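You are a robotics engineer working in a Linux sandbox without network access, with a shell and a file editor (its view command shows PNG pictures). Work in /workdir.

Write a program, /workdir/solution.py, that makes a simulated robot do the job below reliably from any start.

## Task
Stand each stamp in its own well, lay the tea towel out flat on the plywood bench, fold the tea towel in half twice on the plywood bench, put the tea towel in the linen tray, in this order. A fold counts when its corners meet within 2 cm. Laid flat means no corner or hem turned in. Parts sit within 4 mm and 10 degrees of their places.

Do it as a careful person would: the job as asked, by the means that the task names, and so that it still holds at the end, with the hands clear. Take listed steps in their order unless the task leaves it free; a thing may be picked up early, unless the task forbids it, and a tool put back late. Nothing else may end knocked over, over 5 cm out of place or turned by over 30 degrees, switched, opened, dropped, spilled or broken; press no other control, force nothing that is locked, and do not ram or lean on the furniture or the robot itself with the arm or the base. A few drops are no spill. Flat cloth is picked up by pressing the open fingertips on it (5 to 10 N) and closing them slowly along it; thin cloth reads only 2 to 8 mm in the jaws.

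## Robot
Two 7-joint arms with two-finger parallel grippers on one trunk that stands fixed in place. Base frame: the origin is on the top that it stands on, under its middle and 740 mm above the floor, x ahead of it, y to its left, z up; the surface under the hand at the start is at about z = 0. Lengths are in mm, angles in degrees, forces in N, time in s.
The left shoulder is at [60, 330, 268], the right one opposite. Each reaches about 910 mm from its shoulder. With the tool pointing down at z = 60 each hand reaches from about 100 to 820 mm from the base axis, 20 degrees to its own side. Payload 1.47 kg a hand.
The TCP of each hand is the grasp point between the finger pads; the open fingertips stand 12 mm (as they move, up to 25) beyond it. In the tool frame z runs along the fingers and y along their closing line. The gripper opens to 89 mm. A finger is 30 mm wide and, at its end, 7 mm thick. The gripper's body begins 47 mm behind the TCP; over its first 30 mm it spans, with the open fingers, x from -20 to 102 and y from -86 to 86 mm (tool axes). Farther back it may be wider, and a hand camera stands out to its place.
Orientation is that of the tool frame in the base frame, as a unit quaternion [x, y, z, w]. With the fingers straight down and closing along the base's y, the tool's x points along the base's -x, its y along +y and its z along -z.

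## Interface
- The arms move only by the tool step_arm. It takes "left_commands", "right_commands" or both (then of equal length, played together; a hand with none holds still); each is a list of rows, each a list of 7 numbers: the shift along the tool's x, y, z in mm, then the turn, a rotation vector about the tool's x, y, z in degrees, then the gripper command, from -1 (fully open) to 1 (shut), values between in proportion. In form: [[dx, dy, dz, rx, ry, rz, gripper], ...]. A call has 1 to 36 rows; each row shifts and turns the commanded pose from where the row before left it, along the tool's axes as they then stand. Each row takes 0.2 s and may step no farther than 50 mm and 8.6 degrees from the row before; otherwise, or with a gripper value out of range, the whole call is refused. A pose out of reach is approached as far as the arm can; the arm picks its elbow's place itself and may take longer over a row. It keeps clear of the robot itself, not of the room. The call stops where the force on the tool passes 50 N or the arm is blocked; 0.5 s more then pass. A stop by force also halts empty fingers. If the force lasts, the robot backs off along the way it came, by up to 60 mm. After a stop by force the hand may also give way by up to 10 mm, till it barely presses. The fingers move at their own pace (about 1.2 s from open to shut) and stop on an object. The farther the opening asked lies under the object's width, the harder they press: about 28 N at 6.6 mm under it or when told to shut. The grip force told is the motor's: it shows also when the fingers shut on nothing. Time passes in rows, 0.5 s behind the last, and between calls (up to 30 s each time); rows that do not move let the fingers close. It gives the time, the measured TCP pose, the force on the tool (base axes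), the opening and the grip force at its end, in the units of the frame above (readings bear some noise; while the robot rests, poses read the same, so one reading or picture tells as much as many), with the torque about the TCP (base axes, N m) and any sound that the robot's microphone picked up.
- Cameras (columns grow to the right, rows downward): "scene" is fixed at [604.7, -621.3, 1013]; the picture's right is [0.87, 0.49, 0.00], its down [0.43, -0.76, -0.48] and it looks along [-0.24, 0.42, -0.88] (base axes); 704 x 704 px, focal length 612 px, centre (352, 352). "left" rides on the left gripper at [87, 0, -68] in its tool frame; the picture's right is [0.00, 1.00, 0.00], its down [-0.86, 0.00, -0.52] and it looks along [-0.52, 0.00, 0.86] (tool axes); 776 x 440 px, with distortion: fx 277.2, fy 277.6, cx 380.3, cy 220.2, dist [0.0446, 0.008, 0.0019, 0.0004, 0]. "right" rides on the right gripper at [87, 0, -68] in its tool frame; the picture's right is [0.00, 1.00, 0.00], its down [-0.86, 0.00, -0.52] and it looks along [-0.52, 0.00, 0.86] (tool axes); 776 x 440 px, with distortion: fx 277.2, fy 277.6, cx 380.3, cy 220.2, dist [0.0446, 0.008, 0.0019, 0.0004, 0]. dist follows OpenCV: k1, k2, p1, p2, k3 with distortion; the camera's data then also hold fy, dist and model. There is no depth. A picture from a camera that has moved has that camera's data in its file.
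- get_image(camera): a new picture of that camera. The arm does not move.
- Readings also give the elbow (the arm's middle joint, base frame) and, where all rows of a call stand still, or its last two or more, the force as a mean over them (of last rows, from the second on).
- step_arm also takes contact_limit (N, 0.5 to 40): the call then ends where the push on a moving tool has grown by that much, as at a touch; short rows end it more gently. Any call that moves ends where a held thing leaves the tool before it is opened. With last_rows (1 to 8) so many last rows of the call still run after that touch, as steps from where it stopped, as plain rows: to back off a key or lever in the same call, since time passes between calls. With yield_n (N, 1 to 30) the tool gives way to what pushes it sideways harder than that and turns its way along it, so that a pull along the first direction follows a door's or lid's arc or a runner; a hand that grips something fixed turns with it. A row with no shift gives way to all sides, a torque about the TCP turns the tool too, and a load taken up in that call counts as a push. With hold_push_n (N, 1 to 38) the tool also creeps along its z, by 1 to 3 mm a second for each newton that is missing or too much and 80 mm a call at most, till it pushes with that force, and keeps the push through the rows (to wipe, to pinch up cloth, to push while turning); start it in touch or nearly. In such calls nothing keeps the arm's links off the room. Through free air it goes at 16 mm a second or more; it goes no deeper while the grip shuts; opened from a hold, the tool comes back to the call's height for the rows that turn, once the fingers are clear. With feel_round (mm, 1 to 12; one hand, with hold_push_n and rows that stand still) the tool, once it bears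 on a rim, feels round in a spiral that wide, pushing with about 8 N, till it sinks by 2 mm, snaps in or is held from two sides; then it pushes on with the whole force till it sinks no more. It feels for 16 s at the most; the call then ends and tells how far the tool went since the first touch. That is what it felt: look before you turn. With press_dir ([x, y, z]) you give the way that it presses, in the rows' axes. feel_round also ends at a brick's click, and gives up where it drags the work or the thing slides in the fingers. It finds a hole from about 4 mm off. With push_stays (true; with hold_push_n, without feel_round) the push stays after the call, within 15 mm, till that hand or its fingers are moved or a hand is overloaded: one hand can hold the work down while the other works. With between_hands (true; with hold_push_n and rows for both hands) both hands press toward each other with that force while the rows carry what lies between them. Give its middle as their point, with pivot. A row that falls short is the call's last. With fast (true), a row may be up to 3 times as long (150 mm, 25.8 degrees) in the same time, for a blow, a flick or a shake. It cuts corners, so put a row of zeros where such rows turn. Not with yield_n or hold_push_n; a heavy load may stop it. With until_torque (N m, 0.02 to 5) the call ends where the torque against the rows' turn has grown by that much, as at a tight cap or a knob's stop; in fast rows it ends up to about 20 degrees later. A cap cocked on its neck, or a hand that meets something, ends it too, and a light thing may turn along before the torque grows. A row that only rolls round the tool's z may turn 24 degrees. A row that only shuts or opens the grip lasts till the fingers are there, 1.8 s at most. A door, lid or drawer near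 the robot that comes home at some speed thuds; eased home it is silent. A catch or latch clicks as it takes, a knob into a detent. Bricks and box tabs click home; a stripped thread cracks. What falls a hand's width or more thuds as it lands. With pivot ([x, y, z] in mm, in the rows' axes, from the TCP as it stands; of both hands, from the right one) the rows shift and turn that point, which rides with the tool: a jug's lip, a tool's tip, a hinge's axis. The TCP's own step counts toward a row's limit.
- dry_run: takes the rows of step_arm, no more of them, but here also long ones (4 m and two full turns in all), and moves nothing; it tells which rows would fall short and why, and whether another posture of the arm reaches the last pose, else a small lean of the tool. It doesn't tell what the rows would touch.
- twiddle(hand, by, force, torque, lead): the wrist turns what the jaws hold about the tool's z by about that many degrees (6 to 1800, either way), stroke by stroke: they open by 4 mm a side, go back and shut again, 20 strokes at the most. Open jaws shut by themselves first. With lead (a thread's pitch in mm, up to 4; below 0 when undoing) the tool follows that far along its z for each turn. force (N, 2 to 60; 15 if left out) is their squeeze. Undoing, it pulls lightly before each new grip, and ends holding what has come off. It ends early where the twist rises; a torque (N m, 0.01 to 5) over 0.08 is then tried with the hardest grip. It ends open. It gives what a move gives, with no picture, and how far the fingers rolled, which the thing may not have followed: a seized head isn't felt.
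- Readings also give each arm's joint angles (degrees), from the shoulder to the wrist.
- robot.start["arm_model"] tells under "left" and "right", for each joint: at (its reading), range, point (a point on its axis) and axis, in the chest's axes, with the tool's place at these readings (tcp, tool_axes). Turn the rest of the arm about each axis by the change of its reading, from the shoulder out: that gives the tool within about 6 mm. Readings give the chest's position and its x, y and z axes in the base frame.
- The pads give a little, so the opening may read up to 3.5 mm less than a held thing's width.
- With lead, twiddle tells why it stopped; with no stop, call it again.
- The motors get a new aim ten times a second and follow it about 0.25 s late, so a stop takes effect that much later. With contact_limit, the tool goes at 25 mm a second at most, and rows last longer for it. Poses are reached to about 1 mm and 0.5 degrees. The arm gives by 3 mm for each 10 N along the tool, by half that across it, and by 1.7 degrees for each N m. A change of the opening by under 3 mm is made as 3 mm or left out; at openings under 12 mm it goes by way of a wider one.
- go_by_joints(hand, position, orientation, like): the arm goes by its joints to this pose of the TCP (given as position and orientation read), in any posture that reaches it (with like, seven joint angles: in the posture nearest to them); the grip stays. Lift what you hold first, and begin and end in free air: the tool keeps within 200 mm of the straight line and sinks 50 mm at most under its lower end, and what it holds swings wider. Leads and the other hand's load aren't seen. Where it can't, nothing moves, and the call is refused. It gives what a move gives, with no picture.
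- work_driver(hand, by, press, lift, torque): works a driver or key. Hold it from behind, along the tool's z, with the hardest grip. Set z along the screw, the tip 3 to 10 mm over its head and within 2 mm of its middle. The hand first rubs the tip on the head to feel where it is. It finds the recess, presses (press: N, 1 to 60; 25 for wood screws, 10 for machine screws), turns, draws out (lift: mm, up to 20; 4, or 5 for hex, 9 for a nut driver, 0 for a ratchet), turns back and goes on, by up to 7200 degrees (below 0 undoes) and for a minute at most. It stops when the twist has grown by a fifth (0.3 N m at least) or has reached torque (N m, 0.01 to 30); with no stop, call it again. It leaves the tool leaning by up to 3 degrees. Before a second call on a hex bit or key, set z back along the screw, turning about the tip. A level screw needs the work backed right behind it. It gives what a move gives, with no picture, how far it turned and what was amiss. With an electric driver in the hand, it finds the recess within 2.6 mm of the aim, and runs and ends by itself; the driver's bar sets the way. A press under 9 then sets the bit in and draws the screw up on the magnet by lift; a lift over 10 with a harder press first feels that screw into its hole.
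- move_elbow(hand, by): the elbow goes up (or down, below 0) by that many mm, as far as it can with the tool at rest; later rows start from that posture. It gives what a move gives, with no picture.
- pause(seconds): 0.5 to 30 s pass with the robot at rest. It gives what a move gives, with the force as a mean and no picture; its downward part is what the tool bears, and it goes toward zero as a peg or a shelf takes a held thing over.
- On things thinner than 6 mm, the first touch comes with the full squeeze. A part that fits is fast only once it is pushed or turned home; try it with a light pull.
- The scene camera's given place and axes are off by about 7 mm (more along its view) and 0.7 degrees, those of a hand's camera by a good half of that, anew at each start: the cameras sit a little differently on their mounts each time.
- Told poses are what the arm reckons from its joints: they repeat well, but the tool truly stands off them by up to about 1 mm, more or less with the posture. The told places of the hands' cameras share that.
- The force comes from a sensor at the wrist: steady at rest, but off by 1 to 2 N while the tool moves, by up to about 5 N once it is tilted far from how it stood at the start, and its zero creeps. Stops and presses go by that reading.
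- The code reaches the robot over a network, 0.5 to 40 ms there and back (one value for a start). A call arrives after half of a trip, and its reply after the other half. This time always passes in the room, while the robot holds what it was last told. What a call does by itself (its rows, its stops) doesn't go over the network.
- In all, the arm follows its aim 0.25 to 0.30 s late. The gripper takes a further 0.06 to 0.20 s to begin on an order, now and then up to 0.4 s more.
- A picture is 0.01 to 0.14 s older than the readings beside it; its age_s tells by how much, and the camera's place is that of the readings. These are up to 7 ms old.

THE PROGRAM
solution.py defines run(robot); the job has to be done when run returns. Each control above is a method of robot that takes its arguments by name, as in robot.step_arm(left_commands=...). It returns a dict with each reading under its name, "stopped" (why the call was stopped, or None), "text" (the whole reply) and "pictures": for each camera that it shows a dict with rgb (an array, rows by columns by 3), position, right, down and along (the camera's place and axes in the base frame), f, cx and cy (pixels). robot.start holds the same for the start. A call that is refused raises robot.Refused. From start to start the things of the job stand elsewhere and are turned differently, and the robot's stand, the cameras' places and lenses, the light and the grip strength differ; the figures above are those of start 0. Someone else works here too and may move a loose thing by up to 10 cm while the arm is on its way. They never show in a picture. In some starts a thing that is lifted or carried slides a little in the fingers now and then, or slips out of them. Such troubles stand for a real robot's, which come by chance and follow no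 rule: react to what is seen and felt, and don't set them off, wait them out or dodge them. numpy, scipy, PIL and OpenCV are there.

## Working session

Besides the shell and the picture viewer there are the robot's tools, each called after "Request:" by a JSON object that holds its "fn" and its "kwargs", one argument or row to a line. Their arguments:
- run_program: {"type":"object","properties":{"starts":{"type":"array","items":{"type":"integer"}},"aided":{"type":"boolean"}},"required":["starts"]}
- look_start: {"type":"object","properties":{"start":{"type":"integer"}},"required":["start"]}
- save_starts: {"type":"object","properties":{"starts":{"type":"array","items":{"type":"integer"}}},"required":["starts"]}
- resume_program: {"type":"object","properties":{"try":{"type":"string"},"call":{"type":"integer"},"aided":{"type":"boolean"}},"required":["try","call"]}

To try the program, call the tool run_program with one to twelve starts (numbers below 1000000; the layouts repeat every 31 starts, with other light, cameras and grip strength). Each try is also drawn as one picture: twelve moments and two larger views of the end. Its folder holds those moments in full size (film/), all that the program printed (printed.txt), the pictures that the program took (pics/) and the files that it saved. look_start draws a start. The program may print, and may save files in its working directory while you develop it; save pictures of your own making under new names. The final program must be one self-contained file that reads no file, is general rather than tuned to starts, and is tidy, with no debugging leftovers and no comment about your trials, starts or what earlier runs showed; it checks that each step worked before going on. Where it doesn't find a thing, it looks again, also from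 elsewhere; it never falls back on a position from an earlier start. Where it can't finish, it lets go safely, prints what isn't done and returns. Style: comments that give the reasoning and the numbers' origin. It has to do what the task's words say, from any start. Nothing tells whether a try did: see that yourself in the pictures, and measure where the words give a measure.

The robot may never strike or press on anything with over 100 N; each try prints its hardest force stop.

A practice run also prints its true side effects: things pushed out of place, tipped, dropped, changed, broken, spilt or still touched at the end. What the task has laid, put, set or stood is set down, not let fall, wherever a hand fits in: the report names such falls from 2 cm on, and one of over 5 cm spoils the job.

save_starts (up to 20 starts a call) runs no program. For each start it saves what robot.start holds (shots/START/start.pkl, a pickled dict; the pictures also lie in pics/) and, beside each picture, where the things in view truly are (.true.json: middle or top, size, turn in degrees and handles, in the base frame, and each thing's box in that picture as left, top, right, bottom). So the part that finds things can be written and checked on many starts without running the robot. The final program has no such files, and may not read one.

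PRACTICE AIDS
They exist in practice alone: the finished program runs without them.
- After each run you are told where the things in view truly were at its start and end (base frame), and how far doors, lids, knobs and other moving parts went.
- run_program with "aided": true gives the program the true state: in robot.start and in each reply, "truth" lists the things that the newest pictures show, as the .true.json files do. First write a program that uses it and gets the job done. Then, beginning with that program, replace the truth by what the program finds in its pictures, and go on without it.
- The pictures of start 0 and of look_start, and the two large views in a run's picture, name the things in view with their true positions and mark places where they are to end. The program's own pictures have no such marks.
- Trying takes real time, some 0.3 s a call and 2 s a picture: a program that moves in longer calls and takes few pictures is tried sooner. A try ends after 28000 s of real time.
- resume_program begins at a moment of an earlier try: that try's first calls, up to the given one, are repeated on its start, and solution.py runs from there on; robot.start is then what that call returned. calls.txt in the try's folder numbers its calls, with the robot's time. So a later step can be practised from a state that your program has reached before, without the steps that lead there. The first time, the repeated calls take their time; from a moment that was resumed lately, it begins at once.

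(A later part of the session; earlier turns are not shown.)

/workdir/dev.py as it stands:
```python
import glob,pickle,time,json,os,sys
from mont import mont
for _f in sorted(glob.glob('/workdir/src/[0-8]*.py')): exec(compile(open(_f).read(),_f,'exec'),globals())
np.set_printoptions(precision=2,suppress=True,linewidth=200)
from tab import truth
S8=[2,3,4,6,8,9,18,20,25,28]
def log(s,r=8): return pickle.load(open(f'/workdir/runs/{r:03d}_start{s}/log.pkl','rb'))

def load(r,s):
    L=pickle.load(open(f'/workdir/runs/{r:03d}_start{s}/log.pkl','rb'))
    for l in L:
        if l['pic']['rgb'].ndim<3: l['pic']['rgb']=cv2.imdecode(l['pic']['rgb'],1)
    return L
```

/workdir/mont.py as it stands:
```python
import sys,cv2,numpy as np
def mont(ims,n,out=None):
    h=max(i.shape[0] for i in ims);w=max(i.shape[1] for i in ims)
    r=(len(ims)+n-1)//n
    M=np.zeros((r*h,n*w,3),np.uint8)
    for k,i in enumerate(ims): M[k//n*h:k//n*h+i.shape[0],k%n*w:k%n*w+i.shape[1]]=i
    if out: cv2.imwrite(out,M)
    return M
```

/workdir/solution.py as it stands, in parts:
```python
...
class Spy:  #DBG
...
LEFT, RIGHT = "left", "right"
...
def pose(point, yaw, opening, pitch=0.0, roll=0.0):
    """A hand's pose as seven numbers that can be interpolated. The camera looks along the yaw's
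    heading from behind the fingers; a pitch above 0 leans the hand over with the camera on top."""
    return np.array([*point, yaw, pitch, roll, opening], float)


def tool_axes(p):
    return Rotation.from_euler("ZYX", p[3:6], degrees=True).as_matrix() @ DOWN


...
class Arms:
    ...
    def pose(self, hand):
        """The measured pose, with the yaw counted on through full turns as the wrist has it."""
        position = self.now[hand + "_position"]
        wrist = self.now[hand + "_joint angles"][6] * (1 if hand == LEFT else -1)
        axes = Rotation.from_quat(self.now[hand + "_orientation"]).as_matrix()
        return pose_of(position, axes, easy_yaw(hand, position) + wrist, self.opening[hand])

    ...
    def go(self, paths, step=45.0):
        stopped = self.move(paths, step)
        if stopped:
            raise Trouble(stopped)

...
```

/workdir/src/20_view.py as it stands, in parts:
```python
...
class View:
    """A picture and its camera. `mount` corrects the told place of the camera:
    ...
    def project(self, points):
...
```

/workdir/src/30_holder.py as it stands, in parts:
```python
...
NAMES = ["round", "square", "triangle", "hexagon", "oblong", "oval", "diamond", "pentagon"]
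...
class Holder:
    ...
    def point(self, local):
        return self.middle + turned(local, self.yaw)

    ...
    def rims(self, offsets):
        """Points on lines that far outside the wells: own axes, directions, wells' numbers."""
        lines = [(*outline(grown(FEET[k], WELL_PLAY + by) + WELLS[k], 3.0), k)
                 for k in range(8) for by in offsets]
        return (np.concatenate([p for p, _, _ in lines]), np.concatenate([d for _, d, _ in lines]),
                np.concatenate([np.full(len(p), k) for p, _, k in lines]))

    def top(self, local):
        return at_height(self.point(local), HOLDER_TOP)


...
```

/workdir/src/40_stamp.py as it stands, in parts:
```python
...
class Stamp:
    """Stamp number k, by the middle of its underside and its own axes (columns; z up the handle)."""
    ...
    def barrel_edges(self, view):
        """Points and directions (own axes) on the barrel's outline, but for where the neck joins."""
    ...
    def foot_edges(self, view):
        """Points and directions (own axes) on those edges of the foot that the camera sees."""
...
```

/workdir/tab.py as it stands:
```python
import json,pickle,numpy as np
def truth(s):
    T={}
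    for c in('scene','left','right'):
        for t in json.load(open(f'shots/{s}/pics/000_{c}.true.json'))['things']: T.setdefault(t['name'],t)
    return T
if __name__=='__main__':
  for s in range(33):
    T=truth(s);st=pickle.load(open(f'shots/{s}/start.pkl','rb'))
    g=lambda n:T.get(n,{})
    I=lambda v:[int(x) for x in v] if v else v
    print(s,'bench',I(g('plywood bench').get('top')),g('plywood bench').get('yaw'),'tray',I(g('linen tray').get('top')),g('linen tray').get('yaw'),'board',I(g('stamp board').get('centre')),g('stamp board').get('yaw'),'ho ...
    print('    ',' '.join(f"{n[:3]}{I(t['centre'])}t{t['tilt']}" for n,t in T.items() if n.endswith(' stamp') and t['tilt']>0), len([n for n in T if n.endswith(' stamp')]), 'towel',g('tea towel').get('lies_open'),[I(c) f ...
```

Request:
{"fn": "run_program", "kwargs": {
  "starts": [2,6,8,18],
  "aided": true
}}

```text
start 2: the program ran to its end; ended at 347 s after 192 calls; force stops 0; side effects: none; picture: runs/009_start2/film.png
truly, at the start (base frame, mm): round stamp middle [452.0, 418.0, 35.0], turned 136.0 degrees; square stamp middle [492.0, 161.0, 26.0], turned 165.0 degrees; triangle stamp middle [551.0, 374.0, 35.0], turned 43.0 degrees; hexagon stamp middle [541.0, 145.0, 26.0], turned -82.0 degrees; oblong stamp middle [519.0, 451.0, 30.0], turned -179.0 degrees; oval stamp middle [517.0, 235.0, 35.0], turned -99.0 degrees; diamond stamp middle [531.0, 275.0, 35.0], turned 90.0 degrees; pentagon stamp middle [434.0, 342.0, 35.0], turned -168.0 degrees; tea towel middle [335.0, -72.0, 12.0], its own corners [[482.0, -33.0, 2.0], [425.0, 42.0, 38.0], [177.0, -36.0, 1.0], [229.0, -141.0, 1.0]], 40% lying open; linen tray top [420.0, -326.0, 4.0], turned 81.0 degrees;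 stamp holder middle [336.0, 305.0, 18.0], turned 90.0 degrees; stamp board middle [406.0, 305.0, 5.0], turned 90.0 degrees; linen tray middle [420.0, -326.0, 13.0], turned 81.0 degrees
truly, at the end (base frame, mm): round stamp middle [308.0, 221.0, 43.0], turned 131.0 degrees; square stamp middle [308.0, 277.0, 43.0], turned -180.0 degrees; triangle stamp middle [307.0, 329.0, 43.0], turned 90.0 degrees; hexagon stamp middle [307.0, 383.0, 43.0], turned -29.0 degrees; oblong stamp middle [364.0, 222.0, 43.0], turned 90.0 degrees; oval stamp middle [364.0, 277.0, 43.0], turned -89.0 degrees; diamond stamp middle [364.0, 331.0, 43.0], turned 90.0 degrees; pentagon stamp middle [364.0, 383.0, 43.0], turned 163.0 degrees; tea towel middle [335.0, -72.0, 12.0], its own corners [[482.0, -33.0, 2.0], [425.0, 42.0, 38.0], [177.0, -36.0, 1.0], [229.0, -141.0, 1.0]], 40% lying open; plywood bench top [186.0, -40.0, 0.0], turned 90.0 degrees; linen tray top [420.0, -326.0, 4.0], turned 81.0 degrees; stamp holder middle [336.0, 303.0, 18.0], turned 90.0 degrees; stamp board middle [406.0, 305.0, 5.0], turned 90.0 degrees; linen tray middle [420.0, -326.0, 13.0], turned 81.0 degrees
seated [1, 0, 1, 1, 1, 1, 0, 0] 346.8

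start 6: the program crashed; ended at 180 s after 84 calls; force stops 0; side effects: none; picture: runs/009_start6/film.png
truly, at the start (base frame, mm): round stamp middle [436.0, 328.0, 35.0], turned 8.0 degrees; square stamp middle [508.0, 74.0, 12.0], turned 13.0 degrees; triangle stamp middle [494.0, 277.0, 35.0], turned 169.0 degrees; hexagon stamp middle [449.0, 109.0, 29.0], turned 165.0 degrees; oblong stamp middle [378.0, 320.0, 35.0], turned 169.0 degrees; oval stamp middle [443.0, 171.0, 35.0], turned -57.0 degrees; diamond stamp middle [425.0, 234.0, 35.0], turned 69.0 degrees; pentagon stamp middle [382.0, 426.0, 11.0], turned -1.0 degrees; tea towel middle [262.0, -96.0, 11.0], its own corners [[412.0, -77.0, 1.0], [362.0, 6.0, 26.0], [111.0, -61.0, 1.0], [152.0, -169.0, 1.0]], 41% lying open; plywood bench top [136.0, -90.0, 0.0], turned 90.0 degrees; stamp board middle [356.0, 255.0, 5.0], turned 90.0 degrees; stamp holder middle [286.0, 255.0, 18.0], turned 90.0 degrees; linen tray middle [335.0, -369.0, 13.0], turned 84.0 degrees
truly, at the end (base frame, mm): round stamp middle [255.0, 169.0, 43.0], turned 4.0 degrees; square stamp middle [508.0, 74.0, 12.0], turned 13.0 degrees; triangle stamp middle [253.0, 275.0, 43.0], turned -145.0 degrees; hexagon stamp middle [249.0, 335.0, 47.0], turned -156.0 degrees; oblong stamp middle [378.0, 320.0, 35.0], turned 170.0 degrees; oval stamp middle [443.0, 171.0, 35.0], turned -57.0 degrees; diamond stamp middle [425.0, 234.0, 35.0], turned 70.0 degrees; pentagon stamp middle [382.0, 426.0, 11.0], turned -1.0 degrees; tea towel middle [262.0, -96.0, 11.0], its own corners [[412.0, -77.0, 1.0], [362.0, 6.0, 26.0], [111.0, -61.0, 1.0], [152.0, -169.0, 1.0]], 41% lying open; plywood bench top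 [136.0, -90.0, 0.0], turned 90.0 degrees; linen tray top [335.0, -369.0, 4.0], turned 84.0 degrees; stamp holder middle [276.0, 253.0, 18.0], turned 95.0 degrees; stamp board middle [356.0, 255.0, 5.0], turned 90.0 degrees; linen tray middle [335.0, -369.0, 13.0], turned 84.0 degrees
Traceback (most recent call last):
  File "solution.py", line 1033, in run
    self.seat(stamp.k)
    ~~~~~~~~~^^^^^^^^^
  File "solution.py", line 957, in seat
    self.release()
    ~~~~~~~~~~~~^^
  File "solution.py", line 928, in release
    self.arms.go({LEFT: [changed(self.arms.pose(LEFT), back=45)]}, 25.0)
    ~~~~~~~~~~~~^^^^^^^^^^^^^^^^^^^^^^^^^^^^^^^^^^^^^^^^^^^^^^^^^^^^^^^^
  File "solution.py", line 734, in go
    raise Trouble(stopped)
<run_path>.Trouble: stopped in row 3 (left hand): the arm was blocked (forearm on something outside); the commanded pose is now the measured one

During handling of the above exception, another exception occurred:

Traceback (most recent call last):
  File "solution.py", line 1055, in run
    try: return job(robot)  #DBG
                ~~~^^^^^^^
  File "solution.py", line 1050, in job
    StampJob(arms).run()
    ~~~~~~~~~~~~~~~~~~^^
  File "solution.py", line 1041, in run
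    self.release()
    ~~~~~~~~~~~~^^
  File "solution.py", line 928, in release
    self.arms.go({LEFT: [changed(self.arms.pose(LEFT), back=45)]}, 25.0)
    ~~~~~~~~~~~~^^^^^^^^^^^^^^^^^^^^^^^^^^^^^^^^^^^^^^^^^^^^^^^^^^^^^^^^
  File "solution.py", line 734, in go
    raise Trouble(stopped)
<run_path>.Trouble: stopped in row 2 (left hand): the arm was blocked (forearm on something outside); the commanded pose is now the measured one

start 8: the program ran to its end; ended at 417 s after 275 calls; force stops 0; side effects: none; picture: runs/009_start8/film.png
truly, at the start (base frame, mm): round stamp middle [611.0, 365.0, 35.0], turned -166.0 degrees; square stamp middle [464.0, 81.0, 12.0], turned -112.0 degrees; triangle stamp middle [576.0, 285.0, 35.0], turned 90.0 degrees; hexagon stamp middle [576.0, 64.0, 13.0], turned 7.0 degrees; oblong stamp middle [483.0, 310.0, 35.0], turned -138.0 degrees; oval stamp middle [471.0, 227.0, 35.0], turned -178.0 degrees; diamond stamp middle [581.0, 225.0, 35.0], turned 90.0 degrees; pentagon stamp middle [511.0, 379.0, 35.0], turned 45.0 degrees; tea towel middle [384.0, -147.0, 12.0], its own corners [[541.0, -156.0, 1.0], [500.0, -64.0, 38.0], [234.0, -76.0, 1.0], [263.0, -193.0, 1.0]], 40% lying open; plywood bench top [236.0, -90.0, 0.0], turned 90.0 degrees; linen tray top [418.0, -377.0, 4.0], turned 67.0 degrees; stamp holder middle [386.0, 255.0, 18.0], turned 90.0 degrees; stamp board middle [456.0, 255.0, 5.0], turned 90.0 degrees
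truly, at the end (base frame, mm): round stamp middle [363.0, 174.0, 43.0], turned -177.0 degrees; square stamp middle [362.0, 228.0, 43.0], turned 2.0 degrees; triangle stamp middle [360.0, 283.0, 43.0], turned 91.0 degrees; hexagon stamp middle [358.0, 335.0, 43.0], turned -144.0 degrees; oblong stamp middle [419.0, 175.0, 43.0], turned -88.0 degrees; oval stamp middle [418.0, 229.0, 43.0], turned -90.0 degrees; diamond stamp middle [415.0, 283.0, 43.0], turned 91.0 degrees; pentagon stamp middle [414.0, 339.0, 43.0], turned 19.0 degrees; tea towel middle [384.0, -147.0, 12.0], its own corners [[541.0, -156.0, 1.0], [500.0, -64.0, 38.0], [234.0, -76.0, 1.0], [263.0, -193.0, 1.0]], 40% lying open; plywood bench top [236.0, -90.0, 0.0], turned 90.0 degrees; linen tray top [418.0, -377.0, 4.0], turned 67.0 degrees; stamp holder middle [389.0, 255.0, 18.0], turned 92.0 degrees; stamp board middle [456.0, 255.0, 5.0], turned 90.0 degrees; linen tray middle [418.0, -377.0, 13.0], turned 67.0 degrees
seated [1, 0, 1, 1, 0, 1, 1, 0] 417.2

start 18: the program ran to its end; ended at 328 s after 215 calls; force stops 0; side effects: none; picture: runs/009_start18/film.png
truly, at the start (base frame, mm): round stamp middle [497.0, 478.0, 35.0], turned -24.0 degrees; square stamp middle [417.0, 257.0, 35.0], turned -81.0 degrees; triangle stamp middle [476.0, 385.0, 35.0], turned 90.0 degrees; hexagon stamp middle [497.0, 199.0, 26.0], turned 132.0 degrees; oblong stamp middle [406.0, 374.0, 35.0], turned 170.0 degrees; oval stamp middle [397.0, 210.0, 26.0], turned 91.0 degrees; diamond stamp middle [476.0, 287.0, 35.0], turned -119.0 degrees; pentagon stamp middle [409.0, 447.0, 35.0], turned 90.0 degrees; tea towel middle [305.0, -7.0, 13.0], its own corners [[455.0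, -4.0, 1.0], [418.0, 79.0, 29.0], [155.0, 42.0, 1.0], [188.0, -67.0, 1.0]], 40% lying open; plywood bench top [136.0, 10.0, 0.0], turned 90.0 degrees; linen tray top [315.0, -377.0, 4.0], turned 101.0 degrees; stamp holder middle [286.0, 355.0, 18.0], turned 90.0 degrees; stamp board middle [356.0, 355.0, 5.0], turned 90.0 degrees
truly, at the end (base frame, mm): round stamp middle [261.0, 274.0, 43.0], turned -38.0 degrees; square stamp middle [261.0, 329.0, 43.0], turned -89.0 degrees; triangle stamp middle [259.0, 382.0, 43.0], turned 91.0 degrees; hexagon stamp middle [259.0, 437.0, 43.0], turned 151.0 degrees; oblong stamp middle [317.0, 275.0, 43.0], turned 92.0 degrees; oval stamp middle [316.0, 328.0, 43.0], turned 91.0 degrees; diamond stamp middle [315.0, 382.0, 43.0], turned -90.0 degrees; pentagon stamp middle [313.0, 437.0, 43.0], turned 90.0 degrees; tea towel middle [305.0, -7.0, 13.0], its own corners [[455.0, -4.0, 1.0], [418.0, 79.0, 29.0], [155.0, 42.0, 1.0], [188.0, -67.0, 1.0]], 40% lying open; plywood bench top [136.0, 10.0, 0.0], turned 90.0 degrees; linen tray top [315.0, -377.0, 4.0], turned 101.0 degrees; stamp holder middle [287.0, 356.0, 18.0], turned 91.0 degrees; stamp board middle [356.0, 355.0, 5.0], turned 90.0 degrees; linen tray middle [315.0, -377.0, 13.0], turned 101.0 degrees
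seated [1, 0, 1, 1, 0, 0, 0, 0] 328.0
```

```bash
cd /workdir; for s in 2 6 8 18; do echo == $s; grep -v "^     " runs/009_start$s/notes.txt | grep -v measure | grep -v "  truth" | cut -c1-260; done; echo; grep -v "pic" runs/009_start2/notes.txt | sed -n 26,52p | cut -c1-200
```

```text
== 2
mount [ 1.7 -0.9 -1.6 -0.3  0.1  0.1] [336.  304.    0.1] 0.3701831811949086
round above 10.4 [ 0.  -0.1 -0.2] [-36.1, 295.9, 548.0]
   felt 1.0 [-0.1 -2.3  1.  -0.3  0.3  0.   0. ] time: 82.0
left_position: [307.7, 220.7, 72.5]
left_orientation: [0.985, -0.174, 0.006, -0.001]
left_force: [1.5, -1.9, 5.1]
left_mean force: [-0.52, -0.55, 7.46]
left_torque: [-0.09, -0.07, 0.01]
lef
square above 10.9 [ 0.  -0.2 -0.1] [-40.1, 318.0, 548.0]
   felt 1.2 [-1.   2.4  1.2 -1.1  0.5  0.3  0. ] time: 126.0
left_position: [306.5, 279.4, 71.8]
left_orientation: [0.998, -0.055, 0.005, 0.004]
left_force: [-3.2, -5.1, 10.7]
left_mean force: [-0.43, -0.92, 7.51]
left_torque: [-0.11, 0.11, 0.06]
le
triangle above 9.9 [0.1 0.2 0.1] [-34.9, 276.9, 544.9]
   felt 1.5 [ 0.4 -2.2  1.5 -0.7  0.4  0.2  0. ] time: 167.6
left_position: [313.4, 328.9, 73.0]
left_orientation: [0.999, 0.051, 0.004, 0.005]
left_force: [3.5, 0.6, 5.2]
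left_mean force: [-0.13, -0.34, 7.34]
left_torque: [0.12, -0.05, 0.06]
left_g
hexagon above 10.0 [ 0.3 -0.2 -0.2] [-11.9, 227.9, 538.1]
   felt 1.4 [ 0.7 -2.3  1.4 -1.2  0.5  0.2  0. ] time: 211.3
left_position: [308.9, 382.8, 72.7]
left_orientation: [0.983, 0.184, 0.006, 0.0]
left_force: [4.1, -1.3, 7.5]
left_mean force: [0.05, -0.64, 7.54]
left_torque: [-0.04, -0.06, 0.0]
left_gri
oblong above 11.8 [ 0.3 -0.1  1.1] [29.1, 284.9, 561.2]
   felt 2.0 [ 0.3 -0.8  2.   0.3  0.2 -0.1  0. ] time: 242.7
left_position: [364.3, 222.4, 72.6]
left_orientation: [0.825, -0.565, 0.002, -0.001]
left_force: [-0.1, -0.3, 1.2]
left_mean force: [-0.67, 0.23, 4.97]
left_torque: [0.0, 0.06, 0.0]
left_g
oval above 12.2 [ 0.2 -0.2  0.7] [24.0, 287.1, 560.1]
   felt 2.1 [ 0.2 -0.7  2.1  0.  -0.2  0.2  0. ] time: 270.6
left_position: [364.6, 276.8, 73.9]
left_orientation: [0.908, 0.418, -0.003, 0.004]
left_force: [-0.2, -0.4, 1.2]
left_mean force: [-1.24, -0.26, 6.26]
left_torque: [0.04, 0.06, 0.0]
left_
diamond above 2.6 [ 0.1 -0.2  1.2] [35.2, 311.1, 564.0]
pentagon above 2.6 [ 0.2 -0.4  0.7] [39.0, 328.1, 565.0]
seated [1, 0, 1, 1, 1, 1, 0, 0] 346.8
== 6
mount [ 0.8 -0.7 12.8 -0.3  0.7 -0.3] [285.4 253.6   0.3] 0.3075633172802605
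round above 10.6 [0.  0.3 0.1] [-67.1, 325.0, 537.1]
   felt 0.7 [ 2.6 -0.3  0.7  0.7 -0.1  0.   0. ] time: 83.7
left_position: [260.3, 172.2, 73.1]
left_orientation: [0.965, -0.261, -0.001, -0.001]
left_force: [-2.1, 3.4, 10.0]
left_mean force: [-0.25, -0.16, 7.77]
left_torque: [0.1, 0.05, 0.01]
left
triangle above 12.5 [ 0.1  0.  -0.1] [-125.9, 268.9, 491.9]
   felt 1.7 [ 0.8  3.2  1.7 -1.4 -0.1  0.1  0. ] time: 128.3
left_position: [261.8, 283.8, 72.7]
left_orientation: [0.996, -0.088, -0.001, 0.001]
left_force: [-2.3, -1.0, 10.1]
left_mean force: [-0.04, -0.39, 7.65]
left_torque: [-0.03, 0.06, 0.04]
l
hexagon above 12.6 [ 0.1  0.8 -0.3] [-129.0, 479.1, 443.0]
   felt 5.9 [-6.   0.5  5.9  0.9 -0.3  0.2  0. ] time: 174.4
left_position: [250.7, 334.9, 77.7]
left_orientation: [0.991, 0.136, -0.001, 0.001]
left_force: [4.0, -0.4, 7.2]
left_mean force: [1.57, 0.29, 7.38]
left_torque: [-0.15, -0.05, 0.01]
left_
== 8
mount [-1.5  2.3 -3.1 -0.4 -0.3 -0.2] [385.3 256.2  -0. ] 0.29843973632401166
round above 1.8 [-0.2  0.1  1.2] [56.9, 307.1, 564.9]
triangle above 2.1 [-0.4  0.2  1.2] [33.9, 300.0, 562.9]
oblong above 1.6 [-0.1  0.1  1.4] [111.1, 309.9, 560.9]
oval above 1.7 [-0.3  0.   1.8] [94.1, 306.1, 563.0]
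diamond above 2.2 [0.  0.3 1.5] [84.9, 311.0, 564.2]
pentagon above 2.2 [0.3 0.2 1.2] [83.0, 319.9, 565.1]
lay 1.1000009857089736
stand 1.2373475168714663 [249.2, 163.9, 427.9] [44.6, 47.7, -16.2, 92.8, -38.9, 81.6, 140.1]
square above 2.2 [0.4 0.1 1.7] [46.3, 328.0, 564.9]
lay 0.2012063119912355
stand 1.9999009468161475 [253.1, 163.0, 421.9] [43.8, 49.0, -14.6, 91.4, -40.8, 84.0, 141.1]
hexagon above 15.2 [0.8 0.1 0.7] [13.9, 331.0, 561.9]
   felt 5.0 [-0.5 -2.   5.  -0.9  0.9  0.3  0. ] time: 394.4
left_position: [356.6, 335.1, 77.4]
left_orientation: [0.997, 0.08, 0.009, 0.002]
left_force: [3.9, -0.5, 7.9]
left_mean force: [0.11, -0.43, 8.31]
left_torque: [-0.04, -0.01, -0.02]
left_
seated [1, 0, 1, 1, 0, 1, 1, 0] 417.2
== 18
mount [-1.5 -4.3  5.9 -0.2  0.6 -0.3] [287.  355.6   0. ] 0.30225422396535795
round above 2.4 [ 0.  -0.1  0.5] [-114.0, 283.1, 505.1]
square above 2.2 [-0.2 -0.4  1.4] [-110.0, 255.2, 499.9]
triangle above 2.3 [0.  0.1 1. ] [-81.1, 259.0, 520.1]
hexagon above 1.8 [-0.1 -0.3  0.6] [-65.0, 289.2, 534.8]
oblong above 10.3 [-0.2 -0.2  0.7] [-21.0, 364.9, 552.2]
   felt 0.3 [3.  0.2 0.3 0.9 0.1 0.1 0. ] time: 203.2
left_position: [317.7, 275.8, 71.6]
left_orientation: [0.823, -0.568, 0.003, 0.004]
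left_force: [-3.3, 1.3, 6.7]
left_mean force: [-0.26, -0.42, 7.95]
left_torque: [0.02, 0.02, 0.0]
left_g
oval above 1.4 [-0.3  0.5  0.9] [-22.2, 350.0, 554.1]
diamond above 2.3 [-0.4  0.   1. ] [-15.1, 321.0, 555.9]
TROUBLE pentagon no handle in the jaws [ 411.6  447.9   65.8 -160.2   -0.3   -0.1    0. ]
pentagon above 2.5 [-0.1 -0.1  1.4] [-12.1, 357.9, 556.0]
seated [1, 0, 1, 1, 0, 0, 0, 0] 328.0

     t 46.3 #16 l[ 452.9  417.9  118.3 -110.1   -0.    -0.2   48. ] w48.3 F[-0.1 -0.1  0.1] 
     t 49.3 #18 l[ 452.4  417.1  117.3 -179.9    0.    -0.3   48. ] w48.3 F[ 0.1 -0.1  0. ] 
  measure round [452.1 417.2  45.7] (array([451.8, 417.1,   9.2]), 0, 1.34)
  truth round [-0.2 -0.9  0.2] 0 0 -6.0
     t 51.1 #20 l[ 451.8  417.   101.3 -190.2    0.1    0.1   32. ] w32.3 F[ 0.1 -0.1  0. ] 
     t 52.0 #21 l[ 451.9  417.   102.7 -190.1    0.1    0.1   32. ] w32.3 F[ 0.  -0.1  0.1] 
     t 52.9 #22 l[ 451.7  417.   101.4 -190.1    0.1    0.1   32. ] w32.3 F[ 0.  -0.2  0.2] 
     t 55.1 #23 l[ 451.2  417.1   65.1 -189.8   -0.2   -0.1   32. ] w32.3 F[-0.1  0.  -0.1] 
     t 56.0 #24 l[ 451.9  417.4   66.1 -189.8   -0.2   -0.1   32. ] w32.3 F[-0.1 -0.2 -0.2] 
     t 57.0 #25 l[ 452.2  416.4   66.  -190.3    0.1    0.3   32. ] w32.3 F[ 0.  -0.2 -0.1] 
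     t 57.9 #26 l[ 451.6  417.6   65.8 -189.8    0.3   -0.3   32. ] w32.3 F[ 0.  -0.1  0. ] 
     t 59.2 #27 l[ 451.6  417.6   65.7 -189.8    0.3   -0.3    0. ] w17.9 F[ 0.  -0.1 -0.1] 
     t 62.0 #29 l[ 306.6  223.4   88.6 -199.7    0.1   -0.     0. ] w17.9 F[ 0.1 -0.1 -0.1] 
     t 63.0 #30 l[ 307.8  223.    88.7 -199.7    0.5   -0.3    0. ] w17.9 F[ 0.1 -0.1 -0.1] 
     t 64.5 #32 l[ 308.3  223.1   81.9 -199.7    0.5   -0.3    0. ] w17.9 F[ 0.  -0.1 -0.2] stopped in row 5 (left hand): the force on the tool changed by as much as was asked; the commanded pose now 
round above 10.4 [ 0.  -0.1 -0.2] [-36.1, 295.9, 548.0]
     t 82.0 #33 l[ 307.7  220.7   72.5 -200.     0.7   -0.2    0. ] w17.5 F[ 1.5 -1.9  5.1] 
   felt 1.0 [-0.1 -2.3  1.  -0.3  0.3  0.   0. ] time: 82.0
left_position: [307.7, 220.7, 72.5]
left_orientation: [0.985, -0.174, 0.006, -0.001]
left_force: [1.5, -1.9, 5.1]
left_mean force: [-0.52, -0.55, 7.46]
left_torque: [-0.09, -0.07, 0.01]
lef
     t 83.6 #34 l[ 307.6  220.8   72.5 -200.     0.7   -0.2   32. ] w31.5 F[ 0.  -0.2 -0.1] 
     t 84.7 #35 l[ 304.1  222.3  114.4 -200.     0.2   -0.4   32. ] w31.5 F[ 0.   0.1 -0.1] 
     t 88.2 #36 l[ 492.9  160.1  108.8 -269.9   -0.1   -0.1   48. ] w48.6 F[-0.1  0.  -0.1] 
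```

View /workdir/runs/009_start6/film.png

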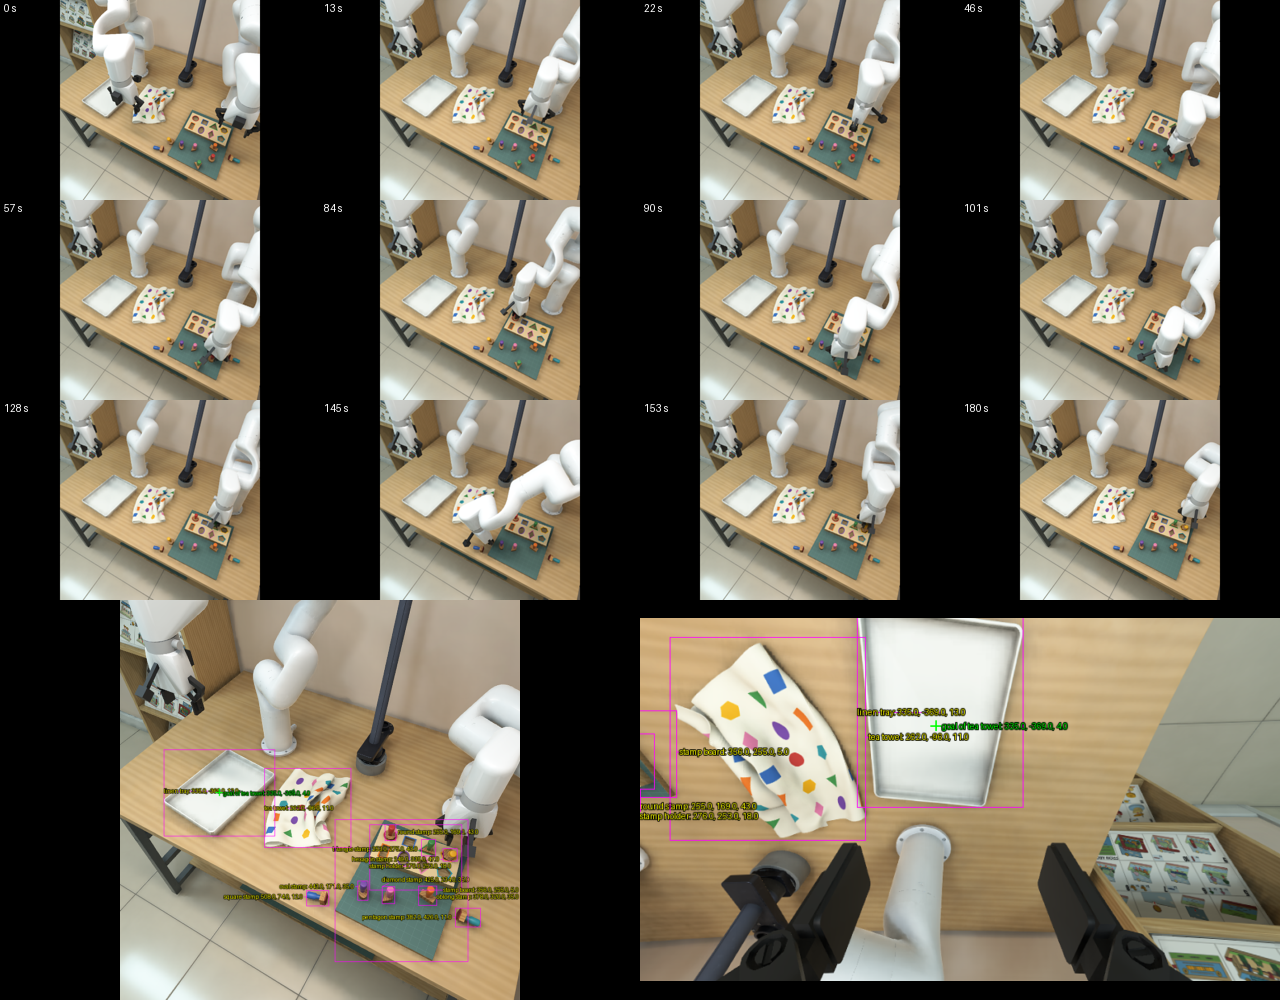

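```bash
cd /workdir && grep -B16 -A12 TROUBLE runs/009_start18/notes.txt | cut -c1-170; tail -12 runs/009_start18/notes.txt | cut -c1-150; cat > t2.py <<'EOF'
from dev import *
ims=[]
for s in (2,8):
    L=load(9,s)
    for i,l in enumerate(L):
        if 'held' in l:
            k,b,a=l['held'];t=l['truth'].get(NAMES[k]+' stamp');h=l['truth'].get('stamp holder')
            R=Rotation.from_quat(l['now']['left_orientation']).as_matrix();p=np.array(l['now']['left_position'])
            st=Stamp(k,p+R@b,R@a)
            print(s,NAMES[k],st.point([-5.25*(k==2),0,26])-t['centre'] if t else None,t and t['tilt'],h and (h['centre'],h['yaw']))
            if len(ims)<6 and k in (0,3,6):
                v=View(l['pic'],l['mount']);im=np.ascontiguousarray(cv2.resize(l['pic']['rgb'][...,::-1],None,fx=2,fy=2,interpolation=cv2.INTER_CUBIC))
                H=Holder(l['holder'])
                for q in np.r_[v.project(st.point(np.r_[st.foot_edges(v)[0],st.barrel_edges(v)[0]])),v.project(H.top(H.rims([1.5])[0]))]*2+.5: cv2.circle(im,(int(round(q[0])),int(round(q[1]))),1,(0,0,0),-1)
                ims.append(im[240:760,380:1160])
mont(ims,2,'v/a.jpg')
EOF
python t2.py
```

```text
     t 258.3 #169 l[ 315.7  382.9   73.9 -160.7   -0.5   -0.2   32. ] w31.5 F[-0.4  0.2  0.7] 
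     t 259.5 #170 l[ 315.2  382.8  118.8 -160.7   -0.5   -0.2   32. ] w31.5 F[-0.1  0.3  0.6] 
     t 262.5 #171 l[ 412.9  446.9  117.6 -230.1   -0.3   -0.    48. ] w46.5 F[-0.2  0.4  0.5] 
     pic 39 left
     t 265.6 #173 l[ 411.8  447.5  118.3 -160.2    0.2    0.    48. ] w46.5 F[-0.1  0.2  0.8] 
     pic 40 left
  measure pentagon [411.9 447.5  45.8] (array([411.8, 447.7,   9. ]), 0, 1.43)
  truth pentagon [ 1.8  0.7 -0. ] 0 0 -0.0
     t 267.6 #175 l[ 412.1  447.4  101.8 -160.3    0.2    0.    32. ] w31.5 F[-0.2  0.3  0.3] 
     t 268.6 #176 l[ 411.8  448.2  101.5 -159.8   -0.2    0.1   32. ] w31.5 F[-0.7 -0.1  0.6] 
     t 269.6 #177 l[ 412.2  447.3  101.6 -159.8   -0.2    0.1   32. ] w31.5 F[-0.3 -0.1  0.2] 
     t 271.6 #178 l[ 411.1  447.5   65.  -160.2    0.1   -0.3   32. ] w31.5 F[-0.2  0.3  0.6] 
     t 272.6 #179 l[ 412.3  447.9   66.3 -160.2    0.2    0.2   32. ] w31.5 F[-0.4 -0.1  0.6] 
     t 273.6 #180 l[ 411.6  447.6   65.  -159.7    0.2    0.2   32. ] w31.5 F[-0.5  0.1  0.8] 
     t 274.6 #181 l[ 411.9  447.7   65.1 -160.2   -0.2    0.1   32. ] w31.5 F[-0.2 -0.2  0.6] 
     t 276.1 #182 l[ 411.6  447.9   65.8 -160.2   -0.3   -0.1    0. ] w0.0 F[-0.3  0.3  0.7] 
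TROUBLE pentagon no handle in the jaws [ 411.6  447.9   65.8 -160.2   -0.3   -0.1    0. ]
     pic 41 left
     t 277.6 #184 l[ 411.6  447.9   65.7 -160.2   -0.3   -0.1   32. ] w32.0 F[-0.3  0.2  0.8] 
     t 278.8 #185 l[ 411.5  448.   110.4 -160.2   -0.3   -0.1   32. ] w32.0 F[0.1 0.  1. ] 
     t 281.0 #186 l[ 388.6  420.1  229.7 -179.8   20.1   -0.1   89. ] w88.8 F[ 0.1 -0.2  0.4] 
     pic 42 left
     t 282.8 #188 l[ 388.6  290.3  230.5 -180.1   19.8   -0.    89. ] w88.8 F[ 0.3 -0.1  0.8] 
     pic 43 left
  measure pentagon [401.  351.7  53. ] (array([402.2, 353.6,   8.8]), 0, 1.36)
     t 286.9 #190 l[ 402.7  354.3  117.4 -240.     0.1    0.1   48. ] w48.1 F[-0.3  0.4  0.8] 
     pic 44 left
     t 290.0 #192 l[ 402.1  353.6  117.8 -170.     0.1    0.2   48. ] w48.1 F[0.  0.2 0.6] 
     pic 45 left
  measure pentagon [197.   15.7  21. ] (array([213.5,  50.3,  17.4]), 97, 0.57)
  measure pentagon [317.  443.7  65. ] (array([319.7, 434.8,  26.8]), 0, 0.7)
  measure pentagon [253.   75.7  53. ] (array([235.3,  35.8,   7. ]), 28, 0.44)
     t 326.2 #212 l[ 328.3  391.4  300.8 -179.9   20.     0.1   89. ] w88.8 F[0.2 0.  0.4] 
     pic 50 left
     t 328.0 #214 l[ 328.7  260.1  299.3 -180.4   20.    -0.1   89. ] w88.8 F[-0.3 -0.3  0.6] 
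     pic 51 left
  measure round [261.  275.7  65. ] (array([261.6, 269.6,  16.6]), 6, 1.21)
  measure hexagon [261.  435.7  65. ] (array([259.6, 432.6,  16.6]), 6, 0.9)
  measure oblong [317.  279.7  53. ] (array([351.3, 282.6,  36.4]), 84, 0.98)
  measure pentagon [317.  435.7  65. ] (array([312.3, 443.3,  17.4]), 9, 1.13)
seated [1, 0, 1, 1, 0, 0, 0, 0] 328.0
2 round [-0.77 -0.02  0.22] 0 ([336.0, 305.0, 18.0], 90.0)
2 square [0.7  0.07 0.13] 0 ([337.0, 302.0, 18.0], 90.0)
2 triangle [ 8.2  -4.39 -0.16] 0 ([335.0, 306.0, 18.0], 90.0)
2 hexagon [0.08 0.5  0.94] 0 ([336.0, 302.0, 18.0], 90.0)
2 oblong [-0.27  0.11  0.45] 1 ([338.0, 302.0, 18.0], 91.0)
2 oval [-0.4  -0.53  0.14] 0 ([337.0, 302.0, 18.0], 90.0)
2 diamond [-0.12 -0.2   0.38] 0 ([336.0, 303.0, 18.0], 90.0)
2 pentagon [0.14 1.83 0.32] 0 ([336.0, 303.0, 18.0], 90.0)
8 round [-0.31  0.11  0.15] 0 ([386.0, 255.0, 18.0], 90.0)
8 triangle [-0.85  0.37  0.3 ] 0 ([386.0, 255.0, 18.0], 90.0)
8 oblong [-1.15  0.75 -0.41] 0 ([386.0, 255.0, 18.0], 90.0)
8 oval [-1.06  0.58 -0.62] 0 ([386.0, 255.0, 18.0], 90.0)
8 diamond [-1.12  0.26  0.32] 1 ([386.0, 255.0, 18.0], 90.0)
8 pentagon [-0.19 -1.11  0.11] 0 ([386.0, 255.0, 18.0], 90.0)
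8 square [-0.78  0.32 -0.15] 0 ([386.0, 255.0, 18.0], 90.0)
8 hexagon [-0.52  0.21  3.85] 1 ([386.0, 255.0, 18.0], 90.0)
```

View /workdir/v/a.jpg

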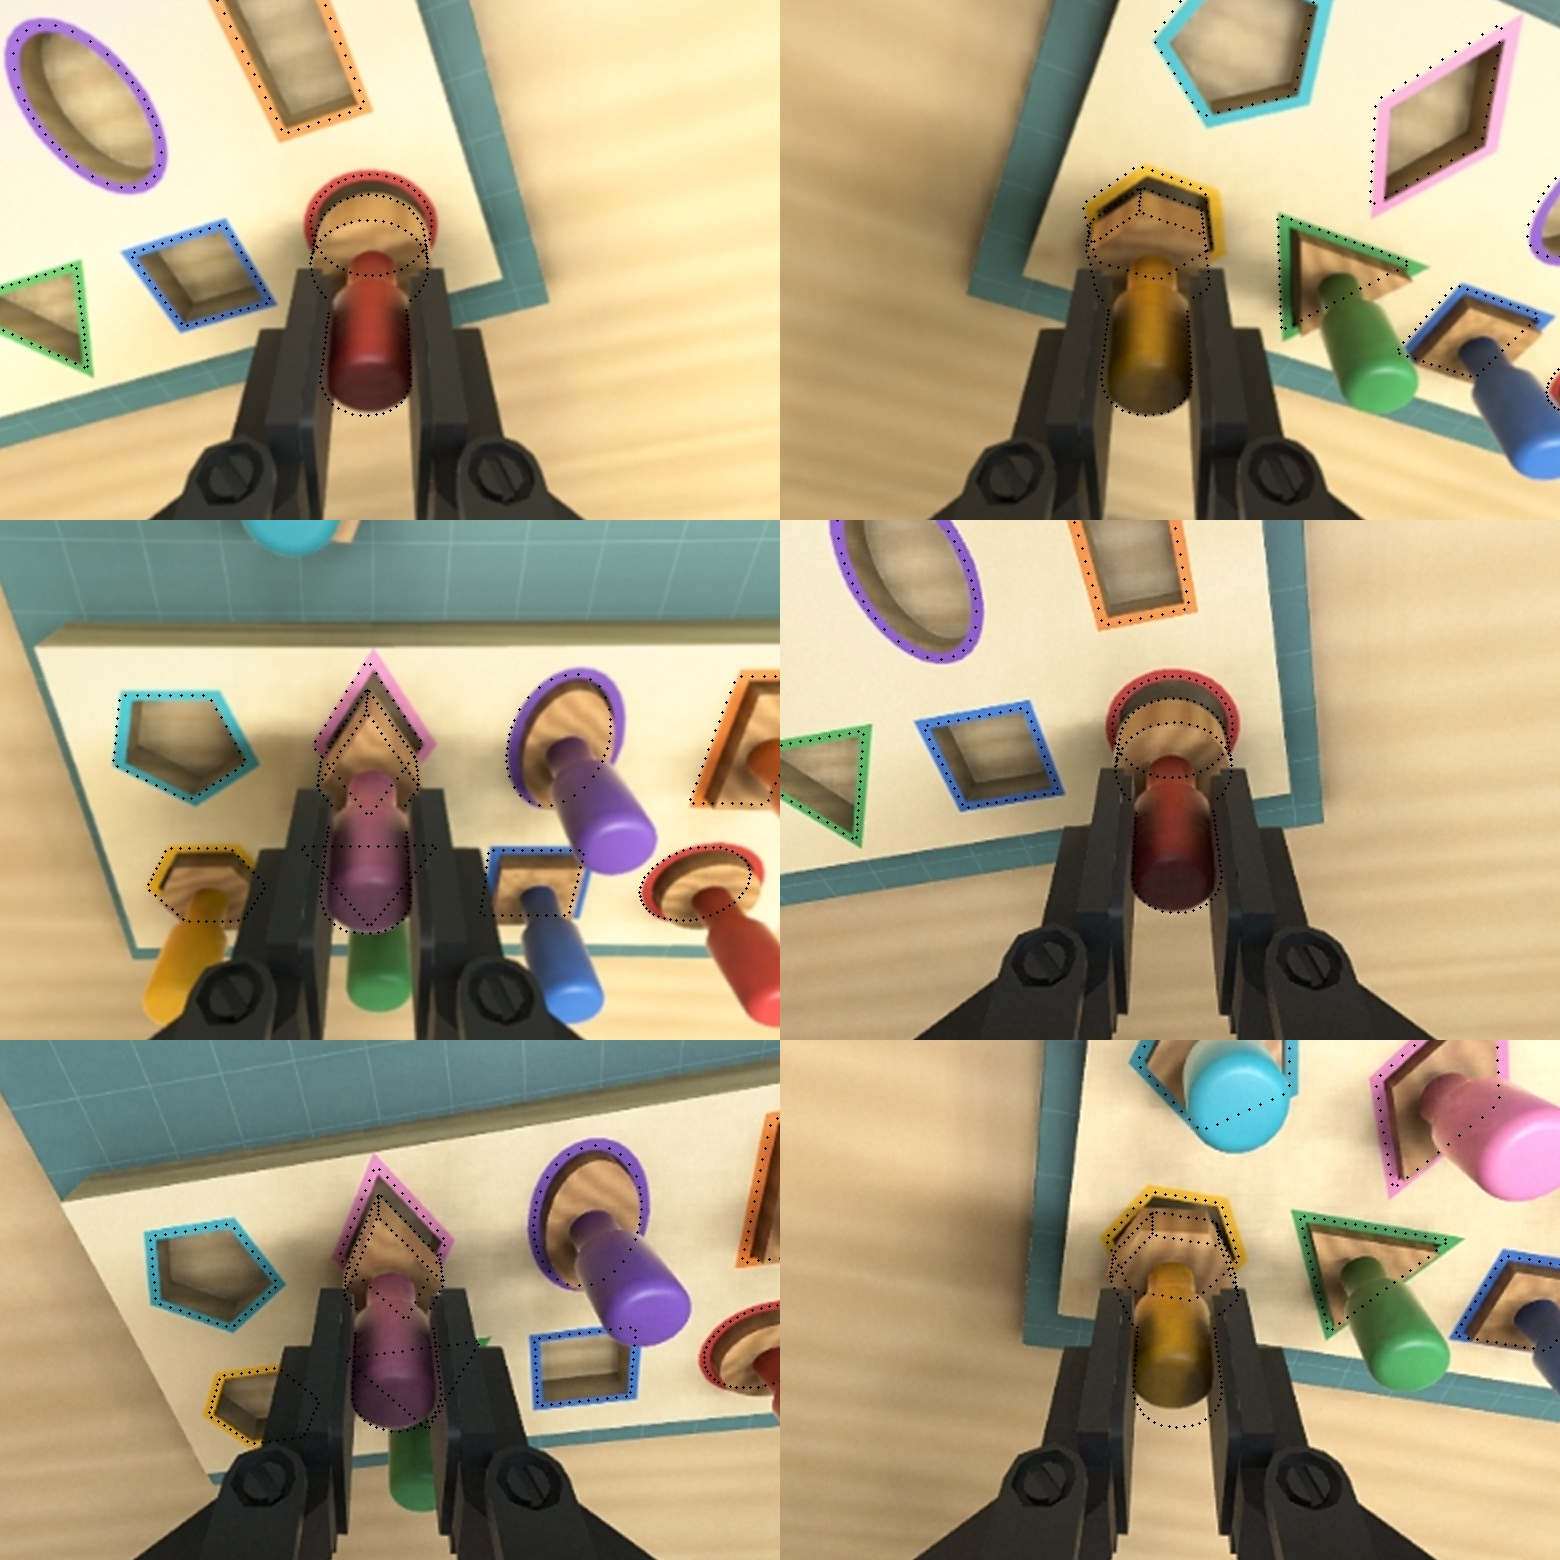

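```bash
cd /workdir && cat src/[0-5]*.py > solution.py && cat >> solution.py <<'EOF'
def run(robot):
    robot=Spy(robot);a=Arms(robot);np.set_printoptions(precision=2)
    a.go({LEFT:[pose([340,260,150],-180,30)]})
    p0=a.pose(LEFT);c=np.zeros(3);R=tool_axes(p0)
    def st(tag,rows,**k):
        a.now=robot.step_arm(left_commands=[[*map(float,r),0,0,0,.3] for r in rows],**k)
        c[:]+=R@np.sum(rows,0);e=a.pose(LEFT)-p0;e[:3]-=c
        print(tag,c,e[:6])
    for i in range(3): st('zero',[[0,0,0]])
    for i in range(5): st('+x',[[.5,0,0]])
    for i in range(5): st('-x',[[-.5,0,0]])
    for i in range(3): st('+y',[[0,.5,0]])
    for i in range(3): st('-y',[[0,-.5,0]])
    for i in range(2):
        st('down5',[[0,0,2.5]]*2);st('down12',[[0,0,3]]*4);st('zero',[[0,0,0]]*3);st('up',[[0,0,-17]])
    for i in range(2):
        st('cl5',[[0,0,1]]*5,contact_limit=3);st('cl12',[[0,0,1.5]]*8,contact_limit=3);st('up',[[0,0,-17]]+[[0,0,0]]*3)
    st('far',[[40,0,0]]*2+[[-40,0,0]]*2);st('zero',[[0,0,0]]);st('zero',[[0,0,0]]*5)
    print(a.now['text'])
EOF
```

```text
(no output)
```

Request:
{"fn": "run_program", "kwargs": {
  "starts": [2],
  "aided": true
}}

```text
start 2: the program ran to its end; ended at 41 s after 37 calls; force stops 0; side effects: none; picture: runs/010_start2/film.png
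truly, at the start (base frame, mm): round stamp middle [452.0, 418.0, 35.0], turned 136.0 degrees; square stamp middle [492.0, 161.0, 26.0], turned 165.0 degrees; triangle stamp middle [551.0, 374.0, 35.0], turned 43.0 degrees; hexagon stamp middle [541.0, 145.0, 26.0], turned -82.0 degrees; oblong stamp middle [519.0, 451.0, 30.0], turned -179.0 degrees; oval stamp middle [517.0, 235.0, 35.0], turned -99.0 degrees; diamond stamp middle [531.0, 275.0, 35.0], turned 90.0 degrees; pentagon stamp middle [434.0, 342.0, 35.0], turned -168.0 degrees; tea towel middle [335.0, -72.0, 12.0], its own corners [[482.0, -33.0, 2.0], [425.0, 42.0, 38.0], [177.0, -36.0, 1.0], [229.0, -141.0, 1.0]], 40% lying open; linen tray top [420.0, -326.0, 4.0], turned 81.0 degrees; stamp holder middle [336.0, 305.0, 18.0], turned 90.0 degrees; stamp board middle [406.0, 305.0, 5.0], turned 90.0 degrees; linen tray middle [420.0, -326.0, 13.0], turned 81.0 degrees
truly, at the end (base frame, mm): round stamp middle [452.0, 418.0, 35.0], turned 136.0 degrees; square stamp middle [492.0, 161.0, 26.0], turned 165.0 degrees; triangle stamp middle [551.0, 374.0, 35.0], turned 43.0 degrees; hexagon stamp middle [541.0, 145.0, 26.0], turned -82.0 degrees; oblong stamp middle [519.0, 451.0, 30.0], turned -179.0 degrees; oval stamp middle [517.0, 235.0, 35.0], turned -99.0 degrees; diamond stamp middle [531.0, 275.0, 35.0], turned 90.0 degrees; pentagon stamp middle [434.0, 342.0, 35.0], turned -168.0 degrees; tea towel middle [335.0, -72.0, 12.0], its own corners [[482.0, -33.0, 2.0], [425.0, 42.0, 38.0], [177.0, -36.0, 1.0], [229.0, -141.0, 1.0]], 40% lying open; linen tray top [420.0, -326.0, 4.0], turned 81.0 degrees; stamp holder middle [336.0, 305.0, 18.0], turned 90.0 degrees; stamp board middle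 [406.0, 305.0, 5.0], turned 90.0 degrees; linen tray middle [420.0, -326.0, 13.0], turned 81.0 degrees
   0.11 -0.    0.11]
-x [ 2. -0.  0.] [ 0.4   0.6  -0.2   0.11 -0.    0.11]
-x [ 1.5 -0.   0. ] [ 0.1   0.4   0.    0.11 -0.    0.11]
-x [ 1. -0.  0.] [ 0.6   0.4   0.    0.11 -0.    0.11]
-x [ 0.5 -0.   0. ] [ 0.2   0.9   0.    0.11 -0.    0.11]
-x [0. 0. 0.] [ 0.1   0.2  -0.1   0.11 -0.    0.11]
+y [-0.  -0.5  0. ] [ 0.    0.7  -0.2   0.11 -0.    0.11]
+y [-0. -1.  0.] [ 0.3   0.2  -0.4   0.11 -0.    0.11]
+y [-0.  -1.5  0. ] [ 0.4   0.8  -0.4   0.11 -0.    0.11]
-y [-0. -1.  0.] [ 0.4   0.3  -0.4   0.11 -0.    0.11]
-y [-0.  -0.5  0. ] [ 0.1   0.9  -0.2   0.11 -0.    0.11]
-y [-0.  0.  0.] [ 0.1   0.3  -0.2   0.11 -0.    0.11]
down5 [-0.   -0.01 -5.  ] [ 0.2   0.71 -0.2   0.11 -0.    0.11]
down12 [ -0.    -0.03 -17.  ] [ 0.4   0.63 -0.    0.11 -0.    0.11]
zero [ -0.    -0.03 -17.  ] [ 0.4   0.63 -0.    0.11 -0.    0.11]
up [-0.  0.  0.] [0.1  0.5  0.4  0.11 0.11 0.11]
down5 [-0.   -0.01 -5.  ] [ 0.    0.51 -0.2   0.11 -0.    0.11]
down12 [ -0.    -0.03 -17.  ] [ 0.4   0.43 -0.4   0.11 -0.    0.11]
zero [ -0.    -0.03 -17.  ] [ 0.4   0.53 -0.1   0.11 -0.    0.11]
up [-0.  0.  0.] [-0.2   0.7   0.6   0.11  0.11  0.11]
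cl5 [-0.   -0.01 -5.  ] [ 0.    0.61 -0.4   0.11 -0.    0.11]
cl12 [ -0.    -0.03 -17.  ] [ 0.4   0.53  0.5   0.11 -0.    0.11]
up [-0.  0.  0.] [ 0.2   1.1   0.3   0.11 -0.    0.11]
cl5 [-0.   -0.01 -5.  ] [-0.2   0.71  0.5   0.11 -0.    0.11]
cl12 [ -0.    -0.03 -17.  ] [ 0.7   0.53 -0.4   0.11 -0.    0.11]
up [-0.  0.  0.] [ 0.3   0.3   0.1   0.11 -0.    0.11]
far [-0.  0.  0.] [0.4  0.   0.3  0.11 0.34 0.  ]
zero [-0.  0.  0.] [ 0.3   0.1   0.2   0.11 -0.    0.11]
zero [-0.  0.  0.] [ 0.2   0.1   0.1   0.11 -0.    0.11]
time: 41.1
left_position: [340.3, 259.6, 149.3]
left_orientation: [1.0, 0.001, 0.0, 0.002]
left_force: [0.0, 0.0, -0.1]
left_mean force: [0.01, -0.03, -0.02]
left_torque: [0.01, 0.01, -0.01]
left_gripper_width: 30.0
left_gripper_force: 0.0
left_joint angles: [6.0, -31.0, 8.1, 158.8, 5.5, 52.0, 9.7]
left_elbow: [-46.1, 334.1, 546.0]
right_position: [462.0, -13.5, 277.6]
right_orientation: [-0.002, 1.0, -0.002, 0.0]
right_force: [0.5, 0.0, 0.1]
right_mean force: [0.45, -0.07, 0.04]
right_torque: [0.01, 0.08, 0.01]
right_gripper_width: 88.9
right_gripper_force: 0.1
right_joint angles: [29.2, 6.8, 9.6, 100.7, -1.4, 72.8, -141.0]
right_elbow: [130.9, -280.2, 553.1]
left joints allow a turn about the tool's z of: [240.0, -200.0]
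chest position: [0.1, -0.1, 268.0]
chest axes: [[1.0, 0.0, 0.0], [0.0, 1.0, 0.0], [0.0, 0.0, 1.0]]
```

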